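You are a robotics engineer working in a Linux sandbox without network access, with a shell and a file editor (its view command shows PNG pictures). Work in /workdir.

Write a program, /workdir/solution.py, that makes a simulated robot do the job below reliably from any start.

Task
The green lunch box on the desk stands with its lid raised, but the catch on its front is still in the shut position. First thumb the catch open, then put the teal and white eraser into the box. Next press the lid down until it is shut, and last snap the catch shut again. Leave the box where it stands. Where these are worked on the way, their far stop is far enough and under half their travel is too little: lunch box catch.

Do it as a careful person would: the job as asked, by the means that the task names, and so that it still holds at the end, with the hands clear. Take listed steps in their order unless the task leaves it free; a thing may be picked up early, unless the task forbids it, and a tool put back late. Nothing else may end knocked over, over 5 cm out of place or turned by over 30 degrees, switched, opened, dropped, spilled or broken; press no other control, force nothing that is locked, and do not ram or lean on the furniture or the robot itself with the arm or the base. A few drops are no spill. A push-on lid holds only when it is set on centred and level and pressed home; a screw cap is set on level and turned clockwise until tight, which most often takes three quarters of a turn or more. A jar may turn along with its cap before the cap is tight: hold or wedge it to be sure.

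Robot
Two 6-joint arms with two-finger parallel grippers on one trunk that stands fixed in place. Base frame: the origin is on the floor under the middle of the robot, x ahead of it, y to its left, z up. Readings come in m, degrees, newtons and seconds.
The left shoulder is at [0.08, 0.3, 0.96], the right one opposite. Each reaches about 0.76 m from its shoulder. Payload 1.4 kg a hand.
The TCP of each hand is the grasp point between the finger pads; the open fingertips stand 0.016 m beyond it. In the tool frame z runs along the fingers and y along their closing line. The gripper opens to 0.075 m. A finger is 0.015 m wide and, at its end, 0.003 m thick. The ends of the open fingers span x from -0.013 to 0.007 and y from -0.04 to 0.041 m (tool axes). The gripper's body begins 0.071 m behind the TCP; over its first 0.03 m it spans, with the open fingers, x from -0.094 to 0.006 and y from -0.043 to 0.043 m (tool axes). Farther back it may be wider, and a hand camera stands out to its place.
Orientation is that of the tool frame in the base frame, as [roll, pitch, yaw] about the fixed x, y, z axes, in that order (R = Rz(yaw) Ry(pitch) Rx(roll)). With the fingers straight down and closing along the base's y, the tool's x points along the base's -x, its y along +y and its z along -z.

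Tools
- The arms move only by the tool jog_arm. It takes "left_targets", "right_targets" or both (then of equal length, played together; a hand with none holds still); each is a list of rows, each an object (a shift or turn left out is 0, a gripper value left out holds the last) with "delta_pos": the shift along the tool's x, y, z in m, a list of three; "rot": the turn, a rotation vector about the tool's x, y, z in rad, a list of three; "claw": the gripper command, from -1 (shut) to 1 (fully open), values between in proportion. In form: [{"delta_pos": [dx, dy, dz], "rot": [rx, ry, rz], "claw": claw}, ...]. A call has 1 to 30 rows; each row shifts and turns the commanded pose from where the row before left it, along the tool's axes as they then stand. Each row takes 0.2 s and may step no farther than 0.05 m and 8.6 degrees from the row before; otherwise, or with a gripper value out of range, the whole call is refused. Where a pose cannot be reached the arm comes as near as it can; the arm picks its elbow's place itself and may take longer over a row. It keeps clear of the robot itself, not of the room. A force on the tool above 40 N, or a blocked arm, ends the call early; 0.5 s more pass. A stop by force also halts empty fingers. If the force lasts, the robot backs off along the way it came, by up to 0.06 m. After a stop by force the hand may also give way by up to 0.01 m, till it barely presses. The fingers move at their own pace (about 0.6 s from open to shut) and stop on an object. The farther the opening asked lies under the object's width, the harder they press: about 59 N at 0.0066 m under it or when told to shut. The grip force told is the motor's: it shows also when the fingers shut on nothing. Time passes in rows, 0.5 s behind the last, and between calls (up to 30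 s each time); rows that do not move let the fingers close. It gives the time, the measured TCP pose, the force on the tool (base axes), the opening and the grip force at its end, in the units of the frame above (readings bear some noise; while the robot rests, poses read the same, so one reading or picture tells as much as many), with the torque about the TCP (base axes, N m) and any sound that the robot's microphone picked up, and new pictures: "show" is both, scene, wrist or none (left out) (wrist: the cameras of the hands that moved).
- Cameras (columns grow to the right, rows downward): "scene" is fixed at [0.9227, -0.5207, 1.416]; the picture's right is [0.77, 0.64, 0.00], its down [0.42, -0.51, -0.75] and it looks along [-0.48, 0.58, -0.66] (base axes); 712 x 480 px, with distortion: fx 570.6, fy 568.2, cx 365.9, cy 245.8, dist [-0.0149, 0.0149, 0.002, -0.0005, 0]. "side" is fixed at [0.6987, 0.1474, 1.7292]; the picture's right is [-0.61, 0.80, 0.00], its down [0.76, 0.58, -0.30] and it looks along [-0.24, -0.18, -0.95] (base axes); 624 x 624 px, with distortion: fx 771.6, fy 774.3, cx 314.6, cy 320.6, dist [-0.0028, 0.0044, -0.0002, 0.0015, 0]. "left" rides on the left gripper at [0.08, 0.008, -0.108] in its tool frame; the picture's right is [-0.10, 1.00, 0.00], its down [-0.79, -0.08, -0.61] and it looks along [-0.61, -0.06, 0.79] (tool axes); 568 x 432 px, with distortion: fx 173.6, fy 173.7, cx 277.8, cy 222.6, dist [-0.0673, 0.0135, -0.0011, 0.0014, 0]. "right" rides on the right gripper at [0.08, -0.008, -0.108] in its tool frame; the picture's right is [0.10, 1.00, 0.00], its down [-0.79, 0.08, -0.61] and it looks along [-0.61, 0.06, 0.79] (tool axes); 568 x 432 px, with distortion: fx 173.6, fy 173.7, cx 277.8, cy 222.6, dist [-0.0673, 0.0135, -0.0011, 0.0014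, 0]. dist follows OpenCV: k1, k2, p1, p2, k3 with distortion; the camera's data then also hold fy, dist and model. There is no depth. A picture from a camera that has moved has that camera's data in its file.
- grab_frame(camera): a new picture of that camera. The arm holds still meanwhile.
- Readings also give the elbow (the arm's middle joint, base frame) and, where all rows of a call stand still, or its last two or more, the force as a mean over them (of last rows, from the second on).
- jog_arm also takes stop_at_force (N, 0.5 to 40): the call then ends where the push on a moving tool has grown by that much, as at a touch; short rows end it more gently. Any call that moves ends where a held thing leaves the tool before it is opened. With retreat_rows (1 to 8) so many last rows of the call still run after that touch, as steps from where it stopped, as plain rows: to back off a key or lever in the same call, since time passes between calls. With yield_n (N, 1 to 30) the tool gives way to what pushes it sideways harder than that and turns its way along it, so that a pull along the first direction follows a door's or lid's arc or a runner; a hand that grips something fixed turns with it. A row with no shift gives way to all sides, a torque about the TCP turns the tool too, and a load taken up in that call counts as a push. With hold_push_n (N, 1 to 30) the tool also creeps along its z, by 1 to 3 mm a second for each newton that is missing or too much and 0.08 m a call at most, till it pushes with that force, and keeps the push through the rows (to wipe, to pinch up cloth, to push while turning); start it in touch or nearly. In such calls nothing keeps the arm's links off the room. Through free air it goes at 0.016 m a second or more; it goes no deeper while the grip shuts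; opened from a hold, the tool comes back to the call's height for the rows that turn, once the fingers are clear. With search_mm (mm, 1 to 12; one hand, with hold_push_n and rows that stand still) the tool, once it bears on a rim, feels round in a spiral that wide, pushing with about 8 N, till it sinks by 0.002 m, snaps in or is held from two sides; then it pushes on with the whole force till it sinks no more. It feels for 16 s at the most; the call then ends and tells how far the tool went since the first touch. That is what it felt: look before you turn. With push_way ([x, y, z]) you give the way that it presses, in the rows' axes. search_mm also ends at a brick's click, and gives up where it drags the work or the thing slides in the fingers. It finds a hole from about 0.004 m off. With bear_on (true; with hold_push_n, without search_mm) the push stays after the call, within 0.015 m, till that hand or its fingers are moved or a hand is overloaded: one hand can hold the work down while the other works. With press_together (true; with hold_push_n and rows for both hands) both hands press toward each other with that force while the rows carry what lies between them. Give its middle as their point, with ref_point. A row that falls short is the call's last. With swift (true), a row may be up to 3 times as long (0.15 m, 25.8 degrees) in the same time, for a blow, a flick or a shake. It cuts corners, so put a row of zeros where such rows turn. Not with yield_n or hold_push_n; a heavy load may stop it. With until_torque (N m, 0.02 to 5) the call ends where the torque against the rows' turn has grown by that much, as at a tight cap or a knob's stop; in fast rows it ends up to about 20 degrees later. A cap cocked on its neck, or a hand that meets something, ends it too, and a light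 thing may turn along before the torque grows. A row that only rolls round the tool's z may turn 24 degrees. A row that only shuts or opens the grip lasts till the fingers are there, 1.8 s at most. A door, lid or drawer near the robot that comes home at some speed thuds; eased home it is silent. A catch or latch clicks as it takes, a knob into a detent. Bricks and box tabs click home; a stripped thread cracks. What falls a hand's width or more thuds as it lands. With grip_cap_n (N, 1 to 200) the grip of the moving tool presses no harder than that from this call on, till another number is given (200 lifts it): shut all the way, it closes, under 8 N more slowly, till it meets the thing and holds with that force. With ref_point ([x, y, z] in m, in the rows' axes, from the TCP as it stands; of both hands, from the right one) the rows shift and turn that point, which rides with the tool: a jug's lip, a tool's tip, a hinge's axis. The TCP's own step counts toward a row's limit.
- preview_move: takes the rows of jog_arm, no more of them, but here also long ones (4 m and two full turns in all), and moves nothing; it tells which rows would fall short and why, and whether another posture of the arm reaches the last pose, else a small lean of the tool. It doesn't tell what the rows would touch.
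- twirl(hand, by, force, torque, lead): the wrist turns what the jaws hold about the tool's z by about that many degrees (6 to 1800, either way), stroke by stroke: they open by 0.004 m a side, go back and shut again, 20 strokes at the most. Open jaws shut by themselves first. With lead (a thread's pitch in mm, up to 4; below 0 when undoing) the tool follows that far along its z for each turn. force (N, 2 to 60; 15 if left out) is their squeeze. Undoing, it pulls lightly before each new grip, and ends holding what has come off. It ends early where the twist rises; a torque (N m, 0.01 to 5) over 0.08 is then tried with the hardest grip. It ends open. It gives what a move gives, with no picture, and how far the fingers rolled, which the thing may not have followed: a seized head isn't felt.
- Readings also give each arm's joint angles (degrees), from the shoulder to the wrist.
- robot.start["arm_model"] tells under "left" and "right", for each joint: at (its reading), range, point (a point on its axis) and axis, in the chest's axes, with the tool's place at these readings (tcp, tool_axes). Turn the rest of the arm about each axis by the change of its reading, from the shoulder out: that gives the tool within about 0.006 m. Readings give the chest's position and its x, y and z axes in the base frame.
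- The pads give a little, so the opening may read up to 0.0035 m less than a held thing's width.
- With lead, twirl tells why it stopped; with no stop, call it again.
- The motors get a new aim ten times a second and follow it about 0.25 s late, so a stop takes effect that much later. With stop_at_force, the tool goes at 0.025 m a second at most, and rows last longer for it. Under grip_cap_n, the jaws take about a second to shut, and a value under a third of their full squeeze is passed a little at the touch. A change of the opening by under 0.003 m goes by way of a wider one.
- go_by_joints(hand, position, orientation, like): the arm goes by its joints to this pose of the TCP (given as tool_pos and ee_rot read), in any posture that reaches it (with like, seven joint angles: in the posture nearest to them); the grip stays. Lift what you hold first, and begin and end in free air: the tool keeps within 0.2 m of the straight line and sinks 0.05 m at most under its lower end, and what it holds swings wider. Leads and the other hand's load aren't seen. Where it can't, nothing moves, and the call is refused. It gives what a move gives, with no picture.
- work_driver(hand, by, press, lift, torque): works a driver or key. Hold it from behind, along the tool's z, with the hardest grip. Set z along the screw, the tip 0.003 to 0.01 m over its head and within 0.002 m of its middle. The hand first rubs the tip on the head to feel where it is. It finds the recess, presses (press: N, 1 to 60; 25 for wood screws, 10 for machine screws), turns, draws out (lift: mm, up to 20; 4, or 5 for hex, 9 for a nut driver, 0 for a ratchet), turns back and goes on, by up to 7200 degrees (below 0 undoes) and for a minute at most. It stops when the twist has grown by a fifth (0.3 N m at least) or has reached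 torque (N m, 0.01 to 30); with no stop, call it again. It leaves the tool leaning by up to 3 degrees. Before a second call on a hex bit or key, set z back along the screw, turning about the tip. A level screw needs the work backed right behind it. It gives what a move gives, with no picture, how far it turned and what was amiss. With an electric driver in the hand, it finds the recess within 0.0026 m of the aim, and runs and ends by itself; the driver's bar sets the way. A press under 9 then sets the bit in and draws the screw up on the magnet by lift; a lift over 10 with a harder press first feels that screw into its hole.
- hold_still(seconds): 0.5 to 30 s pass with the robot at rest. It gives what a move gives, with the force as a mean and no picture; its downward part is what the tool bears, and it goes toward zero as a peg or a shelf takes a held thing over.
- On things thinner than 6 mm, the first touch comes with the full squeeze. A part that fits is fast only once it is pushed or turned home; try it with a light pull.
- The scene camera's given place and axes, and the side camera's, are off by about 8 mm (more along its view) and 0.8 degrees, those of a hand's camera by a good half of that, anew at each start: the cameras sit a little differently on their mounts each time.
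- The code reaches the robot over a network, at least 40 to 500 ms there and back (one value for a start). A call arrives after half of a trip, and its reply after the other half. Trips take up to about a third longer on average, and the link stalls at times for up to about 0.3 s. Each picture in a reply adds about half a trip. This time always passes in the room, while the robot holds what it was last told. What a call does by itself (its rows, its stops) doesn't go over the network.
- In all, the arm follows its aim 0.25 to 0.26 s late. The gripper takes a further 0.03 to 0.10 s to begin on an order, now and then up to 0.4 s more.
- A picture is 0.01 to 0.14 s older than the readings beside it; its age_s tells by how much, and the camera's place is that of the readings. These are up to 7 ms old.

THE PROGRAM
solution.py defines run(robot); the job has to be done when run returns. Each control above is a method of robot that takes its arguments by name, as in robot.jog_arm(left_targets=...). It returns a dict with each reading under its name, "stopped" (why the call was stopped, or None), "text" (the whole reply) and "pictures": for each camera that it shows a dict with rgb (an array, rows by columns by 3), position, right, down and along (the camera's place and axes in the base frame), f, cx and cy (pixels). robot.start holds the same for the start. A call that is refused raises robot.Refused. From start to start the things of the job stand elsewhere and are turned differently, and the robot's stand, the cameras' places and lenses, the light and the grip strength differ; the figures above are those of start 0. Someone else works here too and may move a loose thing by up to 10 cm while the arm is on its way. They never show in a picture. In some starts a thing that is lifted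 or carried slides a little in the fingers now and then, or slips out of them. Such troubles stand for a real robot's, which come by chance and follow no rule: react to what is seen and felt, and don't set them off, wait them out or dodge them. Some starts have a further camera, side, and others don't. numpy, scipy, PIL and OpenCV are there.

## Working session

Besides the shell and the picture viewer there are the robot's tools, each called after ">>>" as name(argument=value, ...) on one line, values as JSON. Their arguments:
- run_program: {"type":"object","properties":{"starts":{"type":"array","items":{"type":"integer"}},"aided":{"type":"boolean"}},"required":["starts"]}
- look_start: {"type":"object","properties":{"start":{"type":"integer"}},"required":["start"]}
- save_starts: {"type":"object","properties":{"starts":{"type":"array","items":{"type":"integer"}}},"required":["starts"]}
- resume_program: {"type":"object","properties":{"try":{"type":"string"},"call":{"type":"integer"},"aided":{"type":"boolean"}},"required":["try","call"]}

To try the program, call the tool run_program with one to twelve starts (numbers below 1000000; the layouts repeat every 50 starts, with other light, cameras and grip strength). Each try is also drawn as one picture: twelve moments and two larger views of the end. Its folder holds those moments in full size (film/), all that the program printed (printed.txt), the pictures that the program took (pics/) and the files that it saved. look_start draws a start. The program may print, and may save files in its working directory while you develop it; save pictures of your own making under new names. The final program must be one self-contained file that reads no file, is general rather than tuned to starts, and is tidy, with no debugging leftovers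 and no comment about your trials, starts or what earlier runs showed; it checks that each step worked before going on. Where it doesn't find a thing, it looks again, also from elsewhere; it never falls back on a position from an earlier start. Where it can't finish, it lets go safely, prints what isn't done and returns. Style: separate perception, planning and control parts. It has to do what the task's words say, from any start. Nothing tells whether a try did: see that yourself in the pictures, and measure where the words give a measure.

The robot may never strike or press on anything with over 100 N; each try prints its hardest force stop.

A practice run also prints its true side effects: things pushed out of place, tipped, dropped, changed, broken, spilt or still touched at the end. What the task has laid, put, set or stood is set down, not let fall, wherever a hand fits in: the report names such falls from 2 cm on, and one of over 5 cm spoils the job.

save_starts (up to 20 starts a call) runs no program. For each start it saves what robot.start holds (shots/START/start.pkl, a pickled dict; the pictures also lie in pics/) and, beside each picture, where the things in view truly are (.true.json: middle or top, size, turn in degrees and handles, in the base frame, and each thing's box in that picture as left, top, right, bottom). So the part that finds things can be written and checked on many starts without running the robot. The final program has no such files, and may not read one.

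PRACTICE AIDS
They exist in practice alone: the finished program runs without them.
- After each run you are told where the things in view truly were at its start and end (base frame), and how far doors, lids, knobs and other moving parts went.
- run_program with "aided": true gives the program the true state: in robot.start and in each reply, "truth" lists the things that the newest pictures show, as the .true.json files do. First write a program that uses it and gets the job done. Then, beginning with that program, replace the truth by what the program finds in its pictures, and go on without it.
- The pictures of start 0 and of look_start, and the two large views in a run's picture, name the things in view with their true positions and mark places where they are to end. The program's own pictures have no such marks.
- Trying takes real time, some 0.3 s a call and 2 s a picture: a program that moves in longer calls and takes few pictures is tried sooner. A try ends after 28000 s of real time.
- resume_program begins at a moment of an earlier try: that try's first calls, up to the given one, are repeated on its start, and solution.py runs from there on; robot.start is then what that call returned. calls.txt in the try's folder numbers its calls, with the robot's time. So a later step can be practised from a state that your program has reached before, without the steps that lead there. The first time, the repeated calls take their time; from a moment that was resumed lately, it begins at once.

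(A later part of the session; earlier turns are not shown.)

```bash
cd /workdir && cat src/4_control.py
```

```text
# --------------------------------------------------------------------------------------
# Control
# --------------------------------------------------------------------------------------

class Rig:
    """The link to the robot: makes its calls and keeps the latest readings."""

    def __init__(self, robot):
        self.robot, self.reading, self.sounds = robot, robot.start, ""
        self.cameras = [name for name in ("scene", "side") if name in robot.start["pictures"]]
        self.world = World({side: Chain(robot.start, side) for side in SIDES})
        self.joints = {side: chain.read_joints(robot.start)
                       for side, chain in self.world.chains.items()}
        self.arms = {side: Arm(self, side) for side in SIDES}

    def call(self, name, **arguments):
        reply = getattr(self.robot, name)(**arguments)
        if "left_tool_pos" in reply:
            self.reading = reply
            for side, chain in self.world.chains.items():
                q = chain.read_joints(reply)
                if np.abs(q - self.joints[side]).max() > 0.1:
                    self.world.arm_moved(side, q - self.joints[side])
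                self.joints[side] = q
        self.sounds += str(reply.get("heard", ""))
        return reply

    def view(self, name, reply=None):
        reply = reply or self.call("grab_frame", camera=name)
        openings = {side: arm.opening for side, arm in self.arms.items()}
        return View(name, reply["pictures"][name], dict(self.joints), openings)

    def calibrate(self):
        """Find how the hand cameras sit, by watching the fingers open and shut."""
        views = {side: [] for side in SIDES}
        for claw in (0.9, 0.35, -0.2, -0.75):
            rows = [dict(claw=claw)] * 3
            reply = self.call("jog_arm", left_targets=rows, right_targets=rows, show="wrist")
            for side in SIDES:
                self.arms[side].claw = claw
                views[side].append(self.view(side, reply))
        for side, chain in self.world.chains.items():
            stated = chain.read_tool(self.reading).inverse() @ views[side][-1].stated
            self.world.mounts[side] = calibrate_mount(views[side], stated)


class Arm:
    """Moves one soft arm to true poses, leading its command by friction and by force."""

    STIFFNESS = np.array([80.0, 80.0, 80.0, 10.0, 10.0, 10.0])
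    FRICTION_LAG = np.array([0.18, 0.62, 0.4, 0.33, 0.28, 0.22])
    MOST_BIAS = 0.7
    MOST_LEAD = (0.08, 14.0)
    BRISK, SLOW, GENTLE = 0.03, 0.01, 0.005

    def __init__(self, rig, side):
        self.rig, self.world, self.side = rig, rig.world, side
        self.chain = rig.world.chains[side]
        self.command, self.claw = rig.joints[side], 1.0
        self.bias, self.lag, self.heading = np.zeros(6), self.FRICTION_LAG, np.zeros(6)
        self.pressing = self.adrift = False

    @property
    def q(self):
        return self.rig.joints[self.side]

    @property
    def opening(self):
        return self.rig.reading[self.side + "_opening"]

    @property
    def tool(self):
        return self.world.tool(self.side, self.q)

    @property
    def tip(self):
        return self.tool.out(TIP)

    def rows(self, start, goal, step):
        """Jog rows along a straight line in joint space, none longer than step."""
        for count in itertools.count(1):
            poses = [self.chain.forward(q) for q in np.linspace(start, goal, count + 1)]
            moves = [a.inverse() @ b for a, b in zip(poses, poses[1:])]
            if all(np.linalg.norm(move.p) <= step
                   and np.linalg.norm(turn_vector(move.R)) <= min(0.13, 6 * step)
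                   for move in moves):
                return [dict(delta_pos=move.p.tolist(), rot=turn_vector(move.R).tolist(),
                             claw=self.claw) for move in moves]

    def send(self, commands, step, **options):
        """Play joint commands; a stop or a row out of reach ends the attempt."""
        rows = []
        for command in commands:
            command = np.clip(command, self.chain.limits[:, 0] + 2, self.chain.limits[:, 1] - 2)
            rows += self.rows(self.command, command, step)
            self.command = command
        for first in range(0, len(rows), 30):
            reply = self.rig.call("jog_arm", **{self.side + "_targets": rows[first:first + 30]},
                                  **options)
            if reply["stopped"] or "out of reach" in reply["text"]:
                self.command, self.adrift = self.q, True
                raise Retry(reply["stopped"] or f"the {self.side} arm fell short of its way")

    def reseat(self):
        """After a stop the commanded pose is unsure; in free air, set it anew."""
        if self.adrift:
            pose = self.chain.forward(self.q)
            angles = Rotation.from_matrix(pose.R).as_euler("xyz", degrees=True)
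            self.rig.call("go_by_joints", hand=self.side, position=pose.p.tolist(),
                          orientation=angles.tolist(),
                          like=list(self.rig.reading[self.side + "_joint angles"]))
            self.command, self.bias, self.adrift = self.chain.inverse(pose), np.zeros(6), False

    def follow(self, path, step):
        """Go through joint readings; gives what the joints fall short of the last.

        Each leg first takes up the friction, so that all joints set off together.
        """
        commands, q, lead = [], self.q, None
        for goal in path:
            heading = np.sign(goal - q) * (np.abs(goal - q) > 0.08)
            if lead is None or np.any(heading != self.heading):
                self.heading, lead = heading, self.bias + heading * self.lag
                commands.append(q + lead)
            commands.append(goal + lead)
            q = goal
        self.send(commands, step)
        return q - self.q

    def learn(self, shortfall, share=1.0):
        """Lead later commands by what a move in free air fell short."""
        shortfall = share * np.clip(shortfall, -1, 1)
        self.bias = np.clip(self.bias + 0.7 * shortfall, -self.MOST_BIAS, self.MOST_BIAS)
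        self.lag = np.clip(self.lag + 0.3 * shortfall * self.heading,
                           0.3 * self.FRICTION_LAG, 1.6 * self.FRICTION_LAG)

    def fly(self, path):
        """Go briskly through free air, and let the soft arm come to rest."""
        self.bias = self.bias / 2
        self.learn(self.follow(path, self.BRISK), 0.5)
        self.rig.call("hold_still", seconds=2.0)

    def move(self, poses, step=SLOW):
        """Go through true poses along straight lines; gives the joints' shortfall."""
        path, start = [], self.tool
        for pose in poses:
            count = 1 + int(start.gap(pose)[0] / 0.025)
            path += [self.world.joints_for(self.side, start.toward(pose, (k + 1) / count))
                     for k in range(count)]
            start = pose
        return self.follow(path, step)

    def settle(self, pose, tolerance=0.0015, step=SLOW):
        """Move to a true pose in free air and take out what friction leaves of the way."""
        for _ in range(4):
            if np.linalg.norm(pose.out(TIP) - self.tip) < tolerance:
                break
            self.learn(self.move([pose], step))

    def press(self, pose, force, step=SLOW):
        """Lean on what the fingertips meet at a true pose, with up to a force in base axes.

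        The command's lead is bounded, or the robot would take the arm for blocked.
        """
        q = self.world.joints_for(self.side, pose)
        lead = np.degrees(self.chain.tip_levers(q) @ force / self.STIFFNESS)
        gap = self.chain.forward(q).gap(self.chain.forward(q + lead))
        lead /= max(1.0, *np.divide(gap, self.MOST_LEAD))
        self.send([q + self.bias + lead], step)

    def ease(self):
        """Take away the push while the hand stays where it is."""
        self.pressing = False
        self.send([self.q + self.bias], self.SLOW)

    def set_opening(self, opening):
        """Ask for an opening, which the fingers take on during the next move."""
        self.claw = float(np.clip(2 * opening / FULL_OPENING - 1, -1, 1))

    def grip(self, opening, force=200):
        self.set_opening(opening)
        rows = [dict(claw=self.claw)] * 4
        self.rig.call("jog_arm", **{self.side + "_targets": rows}, grip_cap_n=force)
```

```bash
cd /workdir && cat src/5_task.py
```

```text
# --------------------------------------------------------------------------------------
# The job
# --------------------------------------------------------------------------------------

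class Job:
    """The four steps, each of which is checked and begun again if it did not work."""

    FLOOR_FORCE, LID_FORCE, GRIP_FORCE = 8, 12, 25
    ATTEMPTS = 6

    def __init__(self, robot):
        self.rig = Rig(robot)
        self.world, self.arms = self.rig.world, self.rig.arms
        self.planner = Planner(self.world)
        self.steps = [("open the catch", self.open_catch),
                      ("put the eraser into the box", self.stow_eraser),
                      ("press the lid shut", self.shut_lid),
                      ("snap the catch shut", self.shut_catch)]
        self.attempt = 0
        self.grasp = None
        self.lid_pressed_for = None

    def do(self):
        self.rig.calibrate()
        self.find_box()
        while self.steps:
            name, step = self.steps[0]
            for self.attempt in range(self.ATTEMPTS):
                try:
                    if self.attempt:
                        self.withdraw()
                        self.find_box()
                    step()
                    break
                except Retry as trouble:
                    print(f"Could not yet {name}: {trouble}.")
            else:
                raise GiveUp("every attempt failed")
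            self.steps.pop(0)
            self.planner.tried.clear()

    def abandon(self):
        """Put a held eraser back where it was taken, and take the hands away."""
        self.withdraw()
        if self.carrier:
            arm, eraser = self.carrier, self.world.eraser()
            self.travel(arm, eraser @ self.grasp["above"])
            self.set_down(arm, self.grasp, eraser)
            self.park(arm)

    # Looking

    def all_views(self):
        return [self.rig.view(name) for name in self.rig.cameras + list(SIDES)]

    def find_box(self):
        """Search for the box, if need be with the hands looking from higher up."""
        for posts in ((), (0.24, 25), (0.32, 12)):
            if posts:
                for arm in self.arms.values():
                    arm.fly([self.planner.rest(arm.side, *posts)])
            if self.world.find_box(self.all_views()):
                return
        raise GiveUp("the lunch box is not to be seen")

    def look(self, *arms, fixed=False, catch=False):
        """Check the box through the arms' cameras, and through the fixed ones if asked."""
        views = [self.rig.view(name)
                 for name in [arm.side for arm in arms] + fixed * self.rig.cameras]
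        if not self.world.track_box(views, catch):
            raise Retry("the box is not where it was")
        return views

    def find_eraser(self):
        """Search for the eraser, if need be with a hand going round the box."""
        world = self.world
        if world.find_eraser(self.look(*self.arms.values(), fixed=True)):
            return
        for place in self.planner.SEARCH_PLACES:
            plan = self.planner.lookout(world.box().out(place))
            if plan:
                arm = self.take_turn(plan.side)
                arm.set_opening(FULL_OPENING)
                self.travel(arm, plan["look"])
                if world.find_eraser(self.look(arm, fixed=True)):
                    return
        raise GiveUp("the eraser is not to be seen")

    def spot_eraser(self, arm, place):
        """Look for the eraser through a hand's camera, at a place first; tells if it is seen."""
        view = self.rig.view(arm.side)
        self.world.track_box([view])
        return self.world.track_eraser(view, place) or self.world.find_eraser([view])

    # Getting about

    @property
    def carrier(self):
        """The arm that has the eraser between its fingers, or None."""
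        if self.grasp and self.arms[self.grasp.side].opening > 0.006:
            return self.arms[self.grasp.side]
        return None

    def state_of(self, arm):
        if arm is self.carrier:
            return Stop(opening=arm.opening, load=self.grasp.grip.load())
        return Stop(opening=max(arm.opening, (arm.claw + 1) / 2 * FULL_OPENING))

    def box_axis(self, index):
        return self.world.box().R[:, index]

    def other_arm_spheres(self, arm):
        other = self.arms[other_side(arm.side)]
        return self.planner.arm_spheres(other.side, other.q, self.state_of(other))

    def route_to(self, arm, q):
        return self.planner.route(arm.side, arm.q, q, self.state_of(arm),
                                  self.other_arm_spheres(arm))

    def travel(self, arm, pose):
        arm.fly(self.route_to(arm, self.world.joints_for(arm.side, pose)))

    def park(self, arm):
        rest = self.planner.rest(arm.side)
        if np.abs(rest - arm.q).max() > 5:
            arm.fly(self.route_to(arm, rest))

    def take_turn(self, side):
        """Park the other arm, and give the one that is to work alone."""
        self.park(self.arms[other_side(side)])
        return self.arms[side]

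    def approach(self, plan, name):
        """Take an arm to a stop that lies clear of the box, and put it right by sight."""
        arm, stop = self.arms[plan.side], plan.stops[name]
        self.planner.tried.append(plan)
        if arm is not self.carrier and abs(arm.opening - stop.opening) > 0.003:
            arm.grip(stop.opening)
        standoff = self.planner.standoff(arm.side, stop, self.other_arm_spheres(arm))
        arm.fly(self.route_to(arm, standoff))
        self.look(arm, fixed=True)
        arm.settle(self.world.box() @ stop.pose, 0.003)
        return arm

    def withdraw(self):
        """Take both hands off the things and to their rests, a pressing one last."""
        self.lid_pressed_for = None
        for arm in sorted(self.arms.values(), key=lambda arm: arm.pressing):
            state, other = self.state_of(arm), self.other_arm_spheres(arm)
            low = arm.tip[2] < self.world.desk + 0.05
            if low or self.planner.clearance(arm.side, arm.q, state) < 0.015:
                arm.ease()
                arm.move([self.planner.way_out(arm.side, arm.q, state, other)])
                self.world.box_touched()
        for arm in sorted(self.arms.values(), key=lambda arm: arm.tip[0]):
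            self.park(arm)
            arm.reseat()

    def hold_down(self, plan, force):
        """Pin the box to the desk with one hand's fingertips."""
        arm = self.approach(plan, "above")
        arm.settle(self.world.box() @ plan["near"], 0.003)
        self.look(arm)
        press = self.world.box() @ plan["press"]
        arm.move([press], Arm.GENTLE)
        arm.press(press, -force * UP)
        arm.pressing = True
        self.world.box_touched()

    def let_up(self, plan):
        arm = self.arms[plan.side]
        arm.ease()
        arm.move([arm.tool.shifted(0.015 * UP), self.world.box() @ plan["above"]])
        self.world.box_touched()
        self.park(arm)

    # The catch

    def open_catch(self):
        """Pin the box with one hand, and thumb the catch over to its stop with the other."""
        world, far_enough = self.world, 0.7 * CATCH_TRAVEL
        if self.attempt and world.catch > far_enough:
            return
        hold, work = self.planner.best_pair(self.planner.floor_holds, self.planner.catch_openings)
        self.hold_down(hold, self.FLOOR_FORCE)
        arm = self.approach(work, "above")
        arm.settle(world.box() @ work["behind"].shifted(0.012 * UP), 0.003)
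        self.look(arm)
        box = world.box()
        arm.settle(box @ work["behind"], step=Arm.GENTLE)
        hook = box @ work["hook"]
        pull = unit(hook.R[:, 0] - 0.5 * self.box_axis(0))
        arm.move([hook], Arm.GENTLE)
        for force in (2.5, 3.5, 4.5, 6.0, 7.5, 9.0):
            arm.press(hook, force * pull, Arm.GENTLE)
            drawn = (hook.out(TIP) - arm.tip) @ self.box_axis(0)
            on_rim = box.into(arm.tip)[2] < RIM + 0.0045
            if drawn > (0.006 if on_rim else 0.012):
                break
        else:
            raise Retry("the catch does not give")
        arm.move([box @ work["over"], box @ work["flat"]], Arm.GENTLE)
        arm.press(box @ work["flat"], -1.5 * UP, Arm.GENTLE)
        arm.move([box @ work["over"], box @ work["above"]])
        world.box_touched()
        self.look(arm, fixed=True, catch=True)
        self.park(arm)
        self.let_up(hold)
        if world.catch < far_enough:
            raise Retry(f"the catch stands at only {world.catch:.0f} degrees")

    def reach_under_catch(self, arm, work):
        """Slide the fingertips under the open catch without meeting its lip."""
        box = self.world.box()
        for dip in (0.0, 0.004, 0.007):
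            low, under = (box @ work[name].shifted(-dip * UP) for name in ("low", "under"))
            arm.settle(low, 0.003, Arm.GENTLE)
            arm.learn(arm.move([low.toward(under, 0.4)], Arm.GENTLE))
            arm.move([under], Arm.GENTLE)
            short, _, high = box.into(arm.tip) - work["under"].out(TIP)
            if short > -0.005 and high < 0.008:
                return
        raise Retry("the fingers do not get under the catch")

    def shut_catch(self):
        """Raise the catch and push it home while the other hand keeps the lid pressed."""
        world = self.world
        hold, work = self.lid_pressed_for or self.press_lid()
        arm = self.approach(work, "before")
        self.look(arm)
        self.reach_under_catch(arm, work)
        self.rig.sounds = ""
        box = world.box()
        home = box @ work["home"]
        arm.learn(arm.move([box @ work["rising"], box @ work["upright"]], 0.004))
        arm.move([home], 0.004)
        for force in (2.0, 3.5, 5.0):
            beyond, _, high = (arm.tip - home.out(TIP)) @ box.R
            if "click" in self.rig.sounds or beyond > 0.005 or high < -0.01:
                break
            arm.press(home, force * self.box_axis(0), Arm.GENTLE)
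        arm.ease()
        arm.move([home.shifted(-0.03 * self.box_axis(0))])
        world.box_touched()
        self.look(*self.arms.values(), fixed=True, catch=True)
        self.park(arm)
        self.let_up(hold)
        if world.catch > (20 if "click" in self.rig.sounds else 6):
            raise Retry(f"the catch still stands at {world.catch:.0f} degrees")
        self.look(*self.arms.values(), fixed=True)
        self.check_lid()

    # The eraser

    def stow_eraser(self):
        """Carry the eraser into the box, by way of the desk if the grasp has to change."""
        world, put_in_box = self.world, functools.cache(self.planner.put_in_box)
        if not self.carrier:
            self.grasp = None
            self.find_eraser()
        for _ in range(3):
            if not self.carrier:
                if world.in_box(world.eraser().p):
                    self.withdraw()
                    return
                self.pick(put_in_box)
            grip = self.grasp.grip
            plan = put_in_box(grip) or self.planner.put_on_desk(grip, put_in_box)
            if not plan:
                raise Retry("the hand cannot take the eraser to the box")
            arm = self.approach(plan, "above")
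            self.set_down(arm, plan, world.box())
            world.box_touched()
            if not self.spot_eraser(arm, world.box().out(plan["down"].out(TIP))):
                raise Retry("the eraser is not where it was put")
        raise Retry("the eraser is not in the box")

    def pick(self, put_in_box):
        """Take the eraser from where it is last seen, and lift it."""
        for _ in range(4):
            grasp = self.planner.grasp(put_in_box)
            self.planner.tried.append(grasp)
            arm = self.take_turn(grasp.side)
            if self.close_in(arm, grasp):
                break
        else:
            raise Retry("the eraser keeps showing elsewhere")
        down = self.world.eraser() @ grasp["down"]
        self.lower(arm, down, 0.006)
        arm.grip(0.0, self.GRIP_FORCE)
        width = ERASER_LENGTH if grasp.grip.lengthwise else ERASER_WIDTH
        if not 0.008 < arm.opening < width + 0.006:
            arm.grip(grasp.stops["down"].opening)
            raise Retry("the fingers did not get the eraser squarely")
        self.grasp = grasp
        arm.settle(down.shifted(self.planner.CARRY_HEIGHT * UP), 0.005)
        self.check_hold()

    def close_in(self, arm, grasp):
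        """Bring the open hand just over the eraser; tells if the grasp still suits it."""
        world, planned = self.world, self.world.eraser()

        def suits(leeway):
            before = world.eraser()
            if not self.spot_eraser(arm, before.p):
                raise Retry("the eraser is not where it was")
            return (before.gap(world.eraser())[0] < leeway and planned.gap(world.eraser())[1] < 15
                    and self.planner.rate(grasp, world.eraser()))

        arm.set_opening(grasp.stops["above"].opening)
        self.travel(arm, (planned @ grasp["above"]).shifted(0.015 * UP))
        if not suits(0.035):
            return False
        arm.settle((world.eraser() @ grasp["down"]).shifted(0.03 * UP), 0.003)
        return suits(0.015)

    def lower(self, arm, pose, beyond):
        """Take the fingertips down until they, or what they hold, rest at a pose."""
        arm.settle(pose.shifted(0.02 * UP), 0.002)
        arm.move([pose.shifted(-beyond * UP)], Arm.GENTLE)

    def set_down(self, arm, plan, frame):
        """Lower the held eraser until it rests, and only then let go."""
        self.lower(arm, frame @ plan["down"], 0.002)
        self.check_hold()
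        arm.grip(plan.stops["down"].opening)
        self.grasp = None
        arm.settle(frame @ plan["above"], 0.005)

    def check_hold(self):
        if not self.carrier:
            raise Retry("the eraser has slipped out")

    # The lid

    def shut_lid(self):
        """Let the lid down, press it home and keep it pressed for the catch."""
        self.look(*self.arms.values(), fixed=True)
        if self.world.lid > 12:
            self.lower_lid()
        self.lid_pressed_for = self.press_lid()

    def lower_lid(self):
        """Tip the lid forward with one finger and let it down on the other."""
        world, bite = self.world, 0.004 + 0.002 * self.attempt
        ways = itertools.chain(*(self.planner.lid_closings(side, bite) for side in SIDES))
        plan = next(iter(self.planner.best(ways, world.box())), None)
        if not plan:
            raise Retry("the lid is out of reach")

        def poses(kind):
            return [world.box() @ plan[name] for name in plan.stops if name.startswith(kind)]

        arm = self.approach(plan, "before")
        arm.settle(world.box() @ plan["around"], 0.002)
        self.look(arm)
        arm.move(poses("tip"), Arm.GENTLE)
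        world.box_touched()
        self.look(arm, fixed=True)
        if world.lid > 66:
            raise Retry("the lid did not come forward")
        arm.set_opening(FULL_OPENING)
        arm.move(poses("lower")[:-1], 0.007)
        self.look(arm, fixed=True)
        arm.move(poses("lower")[-1:], Arm.GENTLE)
        out = world.box() @ plan["out"]
        arm.move([out], 0.003)
        arm.move([out.shifted(0.04 * UP - 0.03 * self.box_axis(0))])
        self.look(arm, fixed=True)
        self.park(arm)
        if world.lid > 12:
            raise Retry(f"the lid still stands at {world.lid:.0f} degrees")

    def press_lid(self):
        """Press the lid home and keep it so; gives the plans to hold it and to shut the catch."""
        hold, work = self.planner.best_pair(self.planner.lid_holds, self.planner.catch_closings)
        self.hold_down(hold, self.LID_FORCE)
        self.look(self.arms[hold.side], fixed=True)
        self.check_lid()
        return hold, work

    def check_lid(self):
        if self.world.lid > 3.5:
            raise Retry(f"the lid still stands at {self.world.lid:.0f} degrees")


def run(robot):
    job = Job(robot)
    try:
        job.do()
    except (Retry, GiveUp, robot.Refused) as reason:
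        print(f"Not done: {', '.join(name for name, _ in job.steps)} ({reason}).")
        for _ in range(3):
            with contextlib.suppress(Retry, GiveUp, robot.Refused):
                job.abandon()
                break
    else:
        print("Done: the eraser is in the lunch box, and lid and catch are shut.")
```

```bash
cd /workdir && cat src/2_perception.py
```

```text
# --------------------------------------------------------------------------------------
# Perception
# --------------------------------------------------------------------------------------

def tint(rgb, colour):
    """How green or teal each pixel is: in grey levels, and relative to its brightness."""
    r, g, b = np.moveaxis(rgb.astype(np.float32), -1, 0)
    if colour == "green":
        strength = g - np.maximum(r, b)
    else:
        strength = g - r - 1.5 * np.maximum(0, np.abs(b - g) - 0.15 * g)
    return strength, strength / (g + 15)


def whiteness(rgb):
    """The logarithm of each pixel's darkest channel, so that differences ignore shade."""
    return np.log(rgb.min(2) + 20.0)


class View:
    """One picture with its lens, its stated pose and the arms' readings."""

    def __init__(self, name, picture, joints, openings):
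        self.name, self.joints, self.openings = name, joints, openings
        self.rgb = picture["rgb"]
        axes = np.array([picture["right"], picture["down"], picture["along"]]).T
        self.stated = Pose(picture["position"], squared(axes))
        self.focal = np.array([picture["f"], picture.get("fy", picture["f"])])
        self.centre = np.array([picture["cx"], picture["cy"]])
        self.distortion = np.array(picture.get("dist", np.zeros(5)), float)
        self.tints = {colour: tint(self.rgb, colour) for colour in ("green", "teal")}
        self.free = np.ones(self.rgb.shape[:2], bool)

    def project(self, camera, points):
        """Pixels of points; those beside or behind the camera land outside the picture."""
        local = camera.into(points)
        depth = np.maximum(local[:, 2], np.hypot(local[:, 0], local[:, 1]) / 3.0 + 1e-6)
        x, y = local[:, 0] / depth, local[:, 1] / depth
        k1, k2, p1, p2, k3 = self.distortion
        r = x * x + y * y
        gain = 1 + r * (k1 + r * (k2 + r * k3))
        bent = np.c_[x * gain + 2 * p1 * x * y + p2 * (r + 2 * x * x),
                     y * gain + 2 * p2 * x * y + p1 * (r + 2 * y * y)]
        return bent * self.focal + self.centre

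    def paint(self, camera, solids):
        """Mask of the pixels that convex solids cover."""
        mask = np.zeros(self.free.shape, np.uint8)
        for corners in solids:
            if camera.into(corners)[:, 2].max() > 0.01:
                pixels = np.round(16 * self.project(camera, corners)).astype(np.int32)
                cv2.fillConvexPoly(mask, cv2.convexHull(pixels), 1, shift=4)
        return mask.view(bool)

    def shows(self, pixels):
        """Which pixels lie in the picture and are not covered by the robot."""
        return map_coordinates(self.free, pixels.T[::-1], order=0)


def cross_sections(image, pixels, normals, offsets):
    at = pixels[:, None] + offsets[None, :, None] * normals[:, None]
    return map_coordinates(image, [at[..., 1], at[..., 0]], order=1, cval=np.nan)


def normals_of(pixels, further):
    along = unit(further - pixels)
    return np.c_[along[:, 1], -along[:, 0]]


def peak_offsets(slope, score, offsets):
    """Sub-pixel place of the slope's peak where each row scores best, and that score."""
    rows, best = np.arange(len(slope)), np.clip(score.argmax(1), 1, len(offsets) - 2)
    a, b, c = slope[rows, best - 1], slope[rows, best], slope[rows, best + 1]
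    share = np.clip(0.5 * (a - c) / np.minimum(a - 2 * b + c, -1e-6), -1, 1)
    return offsets[best] + share * (offsets[1] - offsets[0]), score[rows, best]


def robust_step(residuals, x, prior, covariance, free, noise, outlier):
    """One Gauss-Newton step on x[free] under a Gaussian prior; gives state and covariance."""
    r, spread = residuals(x), np.sqrt(np.diag(covariance))
    J = np.zeros((len(r), len(x)))
    for k in free:
        J[:, k] = (residuals(x + 0.01 * spread[k] * np.eye(len(x))[k]) - r) / 0.01
    information = np.linalg.inv(covariance / np.outer(spread, spread))
    step = np.zeros(len(x))
    for _ in range(5):
        weight = 1 / (1 + ((r + J @ step) / outlier) ** 2) / noise ** 2
        after = np.linalg.inv(J.T @ (J * weight[:, None]) + information)
        step = -after @ (J.T @ (weight * r) + information @ ((x - prior) / spread))
    return x + step * spread, after * np.outer(spread, spread)


class Outline:
    """Points along the silhouette of a union of convex solids, as a camera sees it."""

    SPACING = 4.0
    TINT_LIMITS = {"green": (0.1, 0.1), "teal": (0.06, 0.16)}

    def __init__(self, view, camera, solids):
        samples, fences = [], []
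        for corners in solids:
            rays = unit(corners - camera.p)
            ahead = unit(rays.mean(0))
            down = unit(np.cross(ahead, camera.R[:, 0]))
            flat = rays @ np.array([np.cross(down, ahead), down, ahead]).T
            flat = flat[:, :2] / np.maximum(flat[:, 2:], 0.02)
            first = cv2.convexHull(flat.astype(np.float32), returnPoints=False).ravel()
            second = np.roll(first, -1)
            fence = np.cross(rays[first], rays[second])
            length = np.r_[0, np.cumsum(np.linalg.norm(fence, axis=1) * view.focal[0])]
            at = np.arange(self.SPACING / 2, length[-1], self.SPACING)
            k = np.searchsorted(length, at) - 1
            samples.append((first[k], second[k], (at - length[k]) / np.diff(length)[k]))
            fences.append(unit(fence))
        starts = np.cumsum([0] + [len(corners) for corners in solids])
        self.first = np.concatenate([s[0] + n for s, n in zip(samples, starts)])
        self.second = np.concatenate([s[1] + n for s, n in zip(samples, starts)])
        self.share = np.concatenate([s[2] for s in samples])
        owner = np.repeat(np.arange(len(solids)), [len(s[0]) for s in samples])
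        points = self.points(solids)
        keep, rays = view.shows(view.project(camera, points)), unit(points - camera.p)
        for k, fence in enumerate(fences):
            keep &= (owner == k) | ((rays @ fence.T).min(1) < -1.0 / view.focal[0])
        self.keep(keep)
        self.count = keep.sum()

    def keep(self, chosen):
        self.first, self.second = self.first[chosen], self.second[chosen]
        self.share = self.share[chosen]

    def points(self, solids, further=0.0):
        corners, share = np.vstack(solids), self.share[:, None] + further
        return corners[self.first] * (1 - share) + corners[self.second] * share

    def in_picture(self, view, camera, solids):
        """The points' pixels, and the outward normals there."""
        pixels = view.project(camera, self.points(solids))
        return pixels, normals_of(pixels, view.project(camera, self.points(solids, 0.01)))

    def match(self, view, camera, solids, colour, reach):
        """Keep the points that have the colour's edge within reach, and note the edges."""
        pixels, normals = self.in_picture(view, camera, solids)
        offsets = np.arange(-reach - 3, reach + 3.01, 0.5)
        strength, relative = (cross_sections(image, pixels, normals, offsets)
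                              for image in view.tints[colour])
        slope = -gaussian_filter1d(np.nan_to_num(strength), 1.5, axis=1, order=1)[:, 6:-6]
        inside, outside, offsets = relative[:, :-12], relative[:, 12:], offsets[6:-6]
        least_inside, most_outside = self.TINT_LIMITS[colour]
        border = (inside > least_inside) & (outside < most_outside) & (inside - outside > 0.1)
        score = border * slope * np.exp(-0.5 * (offsets / reach) ** 2)
        found, score = peak_offsets(slope, score, offsets)
        edges = pixels + found[:, None] * normals
        good = (score > 0.7) & view.shows(edges)
        self.keep(good)
        self.edges, self.normals = edges[good], normals[good]

    def misses(self, view, camera, solids):
        pixels = view.project(camera, self.points(solids))
        return ((pixels - self.edges) * self.normals).sum(1)


def finger_edge_points(opening, further=0.0):
    points = np.vstack([a + (b - a) * (np.linspace(0.08, 0.92, count)[:, None] + further)
                        for a, b, count in FINGER_EDGES]) + [0, opening / 2, 0]
    return np.vstack([points, points * [1, -1, 1]])


def calibrate_mount(views, stated):
    """A hand camera's pose in its tool frame, from its fingers at several openings."""
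    points = [finger_edge_points(view.openings[view.name]) for view in views]
    images = [np.sqrt(view.rgb.astype(np.float32) + 5) for view in views]

    def finger_slopes(k, camera, offsets):
        view = views[k]
        pixels = view.project(camera, points[k])
        further = finger_edge_points(view.openings[view.name], 0.01)
        normals = normals_of(pixels, view.project(camera, further))
        slopes = np.nan_to_num(np.linalg.norm(
            [[gaussian_filter1d(cross_sections(image[..., c], pixels, normals, offsets),
                                1.5, axis=1, order=1) for c in range(3)]
             for image in images], axis=1))
        background = np.median(np.delete(slopes, k, axis=0), axis=0)
        return pixels, normals, slopes[k], np.maximum(slopes[k] - background, 0)

    offsets = np.arange(-45, 45.01, 0.5)
    grid = np.array(list(itertools.product(np.arange(-0.016, 0.0161, 0.001), repeat=3)))
    score = np.zeros(len(grid))
    for k, view in enumerate(views):
        pixels, normals, _, own = finger_slopes(k, stated, offsets)
        rates = np.array([((view.project(stated.shifted(shift), points[k]) - pixels)
                           * normals).sum(1) / 0.001 for shift in 0.001 * np.eye(3)])
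        index = np.clip(np.round(2 * (grid @ rates - offsets[0])), 0, len(offsets) - 1)
        score += (own / (own + 0.15))[np.arange(len(own)), index.astype(int)].mean(1)

    x = np.r_[grid[score.argmax()], 0, 0, 0]
    covariance = np.diag([0.005] * 3 + [0.005] * 3) ** 2
    offsets = np.arange(-5, 5.01, 0.5)
    for _ in range(5):
        marks = []
        for k in range(len(views)):
            pixels, normals, slope, own = finger_slopes(k, stated.nudged(x), offsets)
            found, score = peak_offsets(slope, own * np.exp(-0.5 * (offsets / 2.5) ** 2),
                                        offsets)
            marks.append((pixels + found[:, None] * normals, normals, score > 0.04))

        def residuals(x):
            return np.concatenate(
                [((view.project(stated.nudged(x), at) - edges) * normals).sum(1)[good]
                 for view, at, (edges, normals, good) in zip(views, points, marks)])

        x = robust_step(residuals, x, np.zeros(6), covariance, range(6), 1.0, 0.7)[0]
    return stated.nudged(x)


class Sighting(NamedTuple):
    """A place where a view shows something like the eraser."""

    score: float
    place: np.ndarray
    yaw: float
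    view: View


def large_patches(mask, area):
    """The patches of a mask that have over so many cells or run out of its edge."""
    framed = np.pad(np.uint8(mask), 1, constant_values=1)
    _, patches, stats, _ = cv2.connectedComponentsWithStats(framed)
    large = (patches > 0) & (stats[patches, cv2.CC_STAT_AREA] > area)
    return (large | (patches == patches[0, 0]))[1:-1, 1:-1]


def sightings_near(sightings, place):
    return [seen for seen in sightings if np.linalg.norm((seen.place - place)[:2]) < 0.04]


def support(sightings):
    return sum(seen.score for seen in sightings)


class World:
    """A joint Gaussian estimate of the box, the eraser and the arms' and cameras' errors."""

    BOX, LID, CATCH, ERASER = [0, 1, 2, 3], 4, 5, [6, 7, 8]
    ERRORS = {"left": list(range(9, 18)), "right": list(range(18, 27)),
              "scene": list(range(27, 33)), "side": list(range(33, 39))}
    ARM_SPREAD = [0.7, 0.7, 0.7, 2.0, 2.0, 2.0, 0.003, 0.003, 0.003]
    CAMERA_SPREAD = [0.008, 0.008, 0.008, 0.012, 0.012, 0.012]

    def __init__(self, chains):
        self.chains, self.mounts = chains, {}
        self.x = np.zeros(39)
        self.x[2], self.x[self.LID] = DESK_HEIGHT, 75.0
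        self.P = np.diag([0.05, 0.05, 0.004, 20, 10, 10, 0.05, 0.05, 20]
                         + 2 * self.ARM_SPREAD + 2 * self.CAMERA_SPREAD) ** 2

    @property
    def lid(self):
        return self.x[self.LID]

    @property
    def catch(self):
        return self.x[self.CATCH]

    @property
    def desk(self):
        return self.x[2]

    @property
    def box_yaw(self):
        return self.x[3]

    def box(self, x=None):
        x = self.x if x is None else x
        return Pose(x[:3], about_z(x[3]))

    def eraser(self, x=None):
        x = self.x if x is None else x
        return Pose([x[6], x[7], x[2]], about_z(x[8]))

    def tool(self, side, q, x=None):
        """Where a tool truly is when its joints read q."""
        error = (self.x if x is None else x)[self.ERRORS[side]]
        return self.chains[side].forward(q + error[:6]).shifted(error[6:])

    def joints_for(self, side, pose):
        """The joint readings at which a tool truly has a pose."""
        error = self.x[self.ERRORS[side]]
        return self.chains[side].inverse(pose.shifted(-error[6:])) - error[:6]

    def camera(self, view, x=None):
        x = self.x if x is None else x
        if view.name in SIDES:
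            return self.tool(view.name, view.joints[view.name], x) @ self.mounts[view.name]
        return view.stated.nudged(x[self.ERRORS[view.name]])

    def in_box(self, points):
        """Whether points lie over the floor of the box."""
        return np.all(np.abs(self.box().into(points)[..., :2]) < (0.062, 0.098), axis=-1)

    def saved(self):
        return self.x.copy(), self.P.copy()

    def restore(self, saved):
        self.x, self.P = saved[0].copy(), saved[1].copy()

    def forget(self, index, spread):
        self.P[index, :] = self.P[:, index] = 0.0
        self.loosen(index, spread)

    def loosen(self, index, spread):
        self.P[index, index] += np.square(spread)

    def arm_moved(self, side, change):
        travel = np.abs(change)
        self.loosen(self.ERRORS[side], np.r_[0.05 + 0.01 * travel,
                                             np.full(3, 2e-4 + 1e-5 * travel.sum())])

    def box_touched(self):
        self.loosen(self.BOX, [0.004, 0.004, 0.0, 2.0])

    def mask_robot(self, view):
        """Mark the pixels in which an arm may hide the things."""
        parts, rim = [], np.vstack([np.eye(3), -np.eye(3)])
        for side in SIDES:
            tool = self.tool(side, view.joints[side])
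            hand = finger_spheres(view.openings[side]) + [PALM, WRIST[1:3]]
            if side != view.name:
                hand += [WRIST, CAMERA_STALK]
                parts += self.chains[side].link_spheres(view.joints[side])
            parts += [placed(tool, spheres) for spheres in hand]
        solids = [(part[:, None, :3] + (part[:, None, 3:] + 0.002) * rim).reshape(-1, 3)
                  for part in parts]
        view.free = ~view.paint(self.camera(view), solids)

    def box_shape(self, x):
        box = self.box(x)
        return [box.out(corners) for corners in box_solids(x[self.LID], x[self.CATCH])]

    def sleeve_shape_in(self, view):
        """The faces of the eraser's teal sleeve that a view shows, as a function of the state."""
        half, top = ERASER_WIDTH / 2, ERASER_HEIGHT
        faces = [cuboid((SLEEVE_FROM, -half, top), (SLEEVE_TO, half, top))]
        across = self.eraser().into(self.camera(view).p)[1]
        if abs(across) > ERASER_WIDTH:
            y = np.sign(across) * half
            faces.append(cuboid((SLEEVE_FROM, y, 0), (SLEEVE_TO, y, top)))
        return lambda x: [self.eraser(x).out(face) for face in faces]

    def fit(self, views, colour, free, reaches):
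        """Pull the green box or the teal sleeve onto its edges; tells if the outlines then fit."""
        prior, covariance = self.x.copy(), self.P
        free = sorted(set(free).union(*(self.ERRORS[view.name] for view in views)))
        for reach in reaches:
            outlines, shapes = [], []
            for view in views:
                shapes.append(self.box_shape if colour == "green" else self.sleeve_shape_in(view))
                camera, solids = self.camera(view), shapes[-1](self.x)
                outlines.append(Outline(view, camera, solids))
                outlines[-1].match(view, camera, solids, colour, reach)

            def misses(x):
                return [outline.misses(view, self.camera(view, x), shape(x))
                        for outline, view, shape in zip(outlines, views, shapes)]

            self.x, self.P = robust_step(
                lambda x: np.concatenate(misses(x)), self.x, prior, covariance, free,
                max(1.0, reach / 3), 0.25 * reach)
        hits = np.array([np.sum(np.abs(miss) < 1.5) for miss in misses(self.x)])
        counts = np.array([outline.count for outline in outlines])
        close = np.array([view.name in SIDES for view in views]) & (counts >= 60)
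        return (counts.sum() >= 10 and hits.sum() > 0.45 * counts.sum()
                and np.all(hits[close] > 0.35 * counts[close]))

    def green_cover(self, views):
        """A function of the state that scores how well the box covers the green areas."""
        maps = []
        for view in views:
            camera = self.camera(view)
            area = (np.linalg.norm(camera.p - self.box().p) / view.focal[0]) ** 2
            worth = np.where(view.tints["green"][1] > 0.1, area, -0.7 * area) * view.free
            maps.append((view, camera, worth))
        return lambda x: sum(worth[view.paint(camera, self.box_shape(x))].sum()
                             for view, camera, worth in maps)

    def scan(self, cover, index, values, least_gain=0.0):
        """Set one number of the state to the value that covers best, if that is a gain."""
        states = np.repeat(self.x[None], len(values), axis=0)
        states[:, index] = values
        best = max(states, key=cover)
        if cover(best) > cover(self.x) + least_gain:
            self.x = best

    def fit_box(self, views, catch):
        """Pull the box, its lid and, on request, its catch onto the views; tells if they fit.

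        A hand camera may show too little of the lid to tell that it has swung, and the
        catch is small and easily hidden.
        """
        overview = any(view.name not in SIDES for view in views)
        self.loosen(self.BOX + [self.LID], [0.001, 0.001, 0.0, 0.3, 8.0 if overview else 1.0])
        loose = self.P
        for view in views:
            self.mask_robot(view)
        if overview:
            self.scan(self.green_cover(views), self.LID, np.linspace(0, LID_TRAVEL, 15), 3e-4)
        free = self.BOX + [self.LID]
        fits = self.fit(views, "green", free, (25, 18, 12, 8, 5, 3, 3, 2))
        if catch:
            self.scan(self.green_cover(views), self.CATCH, np.linspace(0, CATCH_TRAVEL, 17))
            self.P = loose
            self.loosen(self.CATCH, 10.0)
            fits = self.fit(views, "green", free + [self.CATCH], (4, 3, 2))
        self.x[self.LID] = np.clip(self.lid, 0, LID_TRAVEL)
        self.x[self.CATCH] = np.clip(self.catch, 0, CATCH_TRAVEL)
        self.forget(self.CATCH, 1.0)
        return fits

    def track_box(self, views, catch=False):
        """Update the estimate of a box that is about where it was; tells if it fits.

        If it does not fit at once, the joints of the arms that look may have some play.
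        """
        before = self.saved()
        for play in (0.0, 1.5):
            for side in {view.name for view in views}.intersection(SIDES):
                self.loosen(self.ERRORS[side][:6], np.full(6, play))
            if self.fit_box(views, catch):
                return True
            self.restore(before)
        return False

    def desk_grid(self, height, pitch):
        """Points of the work area on a level above the desk, as rows of a map."""
        x, y = np.meshgrid(np.arange(0.28, 0.82, pitch), np.arange(-0.55, 0.55, pitch),
                           indexing="ij")
        return np.dstack([x, y, np.full(x.shape, self.desk + height)])

    def from_above(self, view, grid, image, outside=0):
        """An image laid out on a level grid of points."""
        pixels = view.project(self.camera(view), grid.reshape(-1, 3)).astype(np.float32)
        return cv2.remap(image.astype(np.float32), pixels.reshape(*grid.shape[:2], 2), None,
                         cv2.INTER_LINEAR, borderValue=float(outside))

    def find_box(self, views):
        """Search the whole work area for the box; tells if it was found."""
        before = self.saved()
        grid, votes = self.desk_grid(0.06, 0.01), 0.0
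        for view in views:
            self.mask_robot(view)
            votes += self.from_above(view, grid, view.tints["green"][1] > 0.1)
        votes = cv2.GaussianBlur(votes, (0, 0), 5)
        for _ in range(3):
            cell = np.unravel_index(votes.argmax(), votes.shape)
            votes[np.linalg.norm(grid - grid[cell], axis=2) < 0.1] = 0
            self.x[[0, 1, 3]] = *grid[cell][:2], 0.0
            cover = self.green_cover(views)
            for size in (0.02, 0.01, 0.005):
                steps = size * np.arange(-4, 5)
                for index, scale in ((0, 1), (1, 1), (3, 500), (0, 1), (1, 1)):
                    self.scan(cover, index, self.x[index] + scale * steps)
                self.scan(cover, self.LID, np.linspace(0, LID_TRAVEL, 15))
            self.loosen(self.BOX, [0.02, 0.02, 0.0, 10.0])
            if self.fit_box(views, catch=True):
                return True
            self.restore(before)
        return False

    def open_to_view(self, view, grid):
        """Which points of a low grid neither the robot nor the box hides from a view."""
        self.mask_robot(view)
        camera, (body, *upper) = self.camera(view), self.box_shape(self.x)
        mouth = body[body[:, 2] > self.desk + RIM - 0.001]

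        def covered(solids):
            return self.from_above(view, grid, view.paint(camera, solids)) > 0.5

        hidden = covered(upper) | np.where(self.in_box(grid), ~covered([mouth]), covered([body]))
        hidden = cv2.dilate(np.uint8(hidden), np.ones((5, 5), np.uint8)) > 0
        return (self.from_above(view, grid, view.free) > 0.5) & ~hidden

    def eraser_sightings(self, view):
        """The places where a view shows a teal sleeve with a white end."""
        pitch = 0.002
        grid = self.desk_grid(0.8 * ERASER_HEIGHT, pitch)
        teal, light = np.clip(view.tints["teal"][1], -0.15, 0.35), whiteness(view.rgb)
        teal, light = (self.from_above(view, grid, image, np.median(image))
                       for image in (teal, light))
        free = self.open_to_view(view, grid)
        teal[large_patches(teal > 0.18, 0.003 / pitch ** 2) | ~free] = 0

        def mean(image, region):
            return cv2.filter2D(image, -1, (region / region.sum()).astype(np.float32))

        span = pitch * np.arange(-24, 25)
        patch = np.dstack(np.meshgrid(span, span, indexing="ij"))
        best, best_yaw = np.zeros(free.shape), np.zeros(free.shape)
        for yaw in range(0, 360, 15):
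            along, across = np.moveaxis(patch @ about_z(yaw)[:2, :2], -1, 0)
            beyond = np.maximum(np.abs(along) - ERASER_LENGTH / 2,
                                np.abs(across) - ERASER_WIDTH / 2)
            sleeve = (beyond < 0) & (along < SLEEVE_TO)
            end = (beyond < -0.002) & (along > SLEEVE_TO + 0.002)
            around = (beyond > 0.004) & (beyond < 0.014)
            colour = mean(teal, sleeve) - np.maximum(mean(teal, around), mean(teal, end))
            white = mean(light, end) - 0.5 * (mean(light, sleeve) + mean(light, around))
            score = free * np.maximum(colour, 0) * np.clip(0.3 + 2 * white, 0, 1.5)
            best_yaw[score > best] = yaw
            best = np.maximum(best, score)
        sightings = []
        while best.max() > 0.1 and len(sightings) < 3:
            cell = np.unravel_index(best.argmax(), best.shape)
            sightings.append(Sighting(best[cell], grid[cell], best_yaw[cell], view))
            best[np.linalg.norm(grid - grid[cell], axis=2) < 0.05] = 0
        return sightings

    def track_eraser(self, view, place):
        """Look for the eraser close to a place; tells if it is there."""
        return self.adopt(sightings_near(self.eraser_sightings(view), place))

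    def find_eraser(self, views):
        """Search the whole work area for the eraser; tells if it was found."""
        sightings = [sighting for view in views for sighting in self.eraser_sightings(view)]
        groups = [sightings_near(sightings, sighting.place) for sighting in sightings]
        group = max(groups, key=support, default=[])
        return support(group) > 0.3 and self.adopt(group)

    def white_end_contrast(self, view, eraser):
        """How plainly a view shows the white end's outline for a pose of the eraser, or None."""
        camera, solids = self.camera(view), [eraser.out(ERASER_BODY)]
        outline = Outline(view, camera, solids)
        outline.keep(eraser.into(outline.points(solids))[:, 0] > SLEEVE_TO + 0.004)
        light = cross_sections(whiteness(view.rgb), *outline.in_picture(view, camera, solids),
                               np.arange(-3.0, 4.0))
        steps = np.nan_to_num(light[:, :3].max(1) - light[:, 4:].min(1))
        return steps.mean() if len(steps) else None

    def orient_eraser(self, view):
        """Turn the eraser end for end about its sleeve if the white end shows better so."""
        turned = self.eraser() @ Pose([SLEEVE_FROM + SLEEVE_TO, 0, 0], about_z(180))
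        now, then = (self.white_end_contrast(view, pose) for pose in (self.eraser(), turned))
        if None not in (now, then) and then > now + 0.1:
            self.x[self.ERASER] = *turned.p[:2], self.x[self.ERASER][2] + 180

    def adopt(self, sightings):
        """Take the eraser's place from sightings that are plain or fit the sleeve's edges."""
        before, sightings = self.saved(), sorted(sightings, key=lambda seen: -seen.score)

        def place(sighting):
            self.x[self.ERASER] = *sighting.place[:2], sighting.yaw
            self.forget(self.ERASER, [0.01, 0.01, 15.0])

        for sighting in sightings:
            place(sighting)
            if self.fit([sighting.view], "teal", self.ERASER, (8, 5, 4, 3, 2)):
                self.orient_eraser(sighting.view)
                return True
            self.restore(before)
        plain = support(sightings) > 0.25
        if plain:
            place(sightings[0])
        return plain
```

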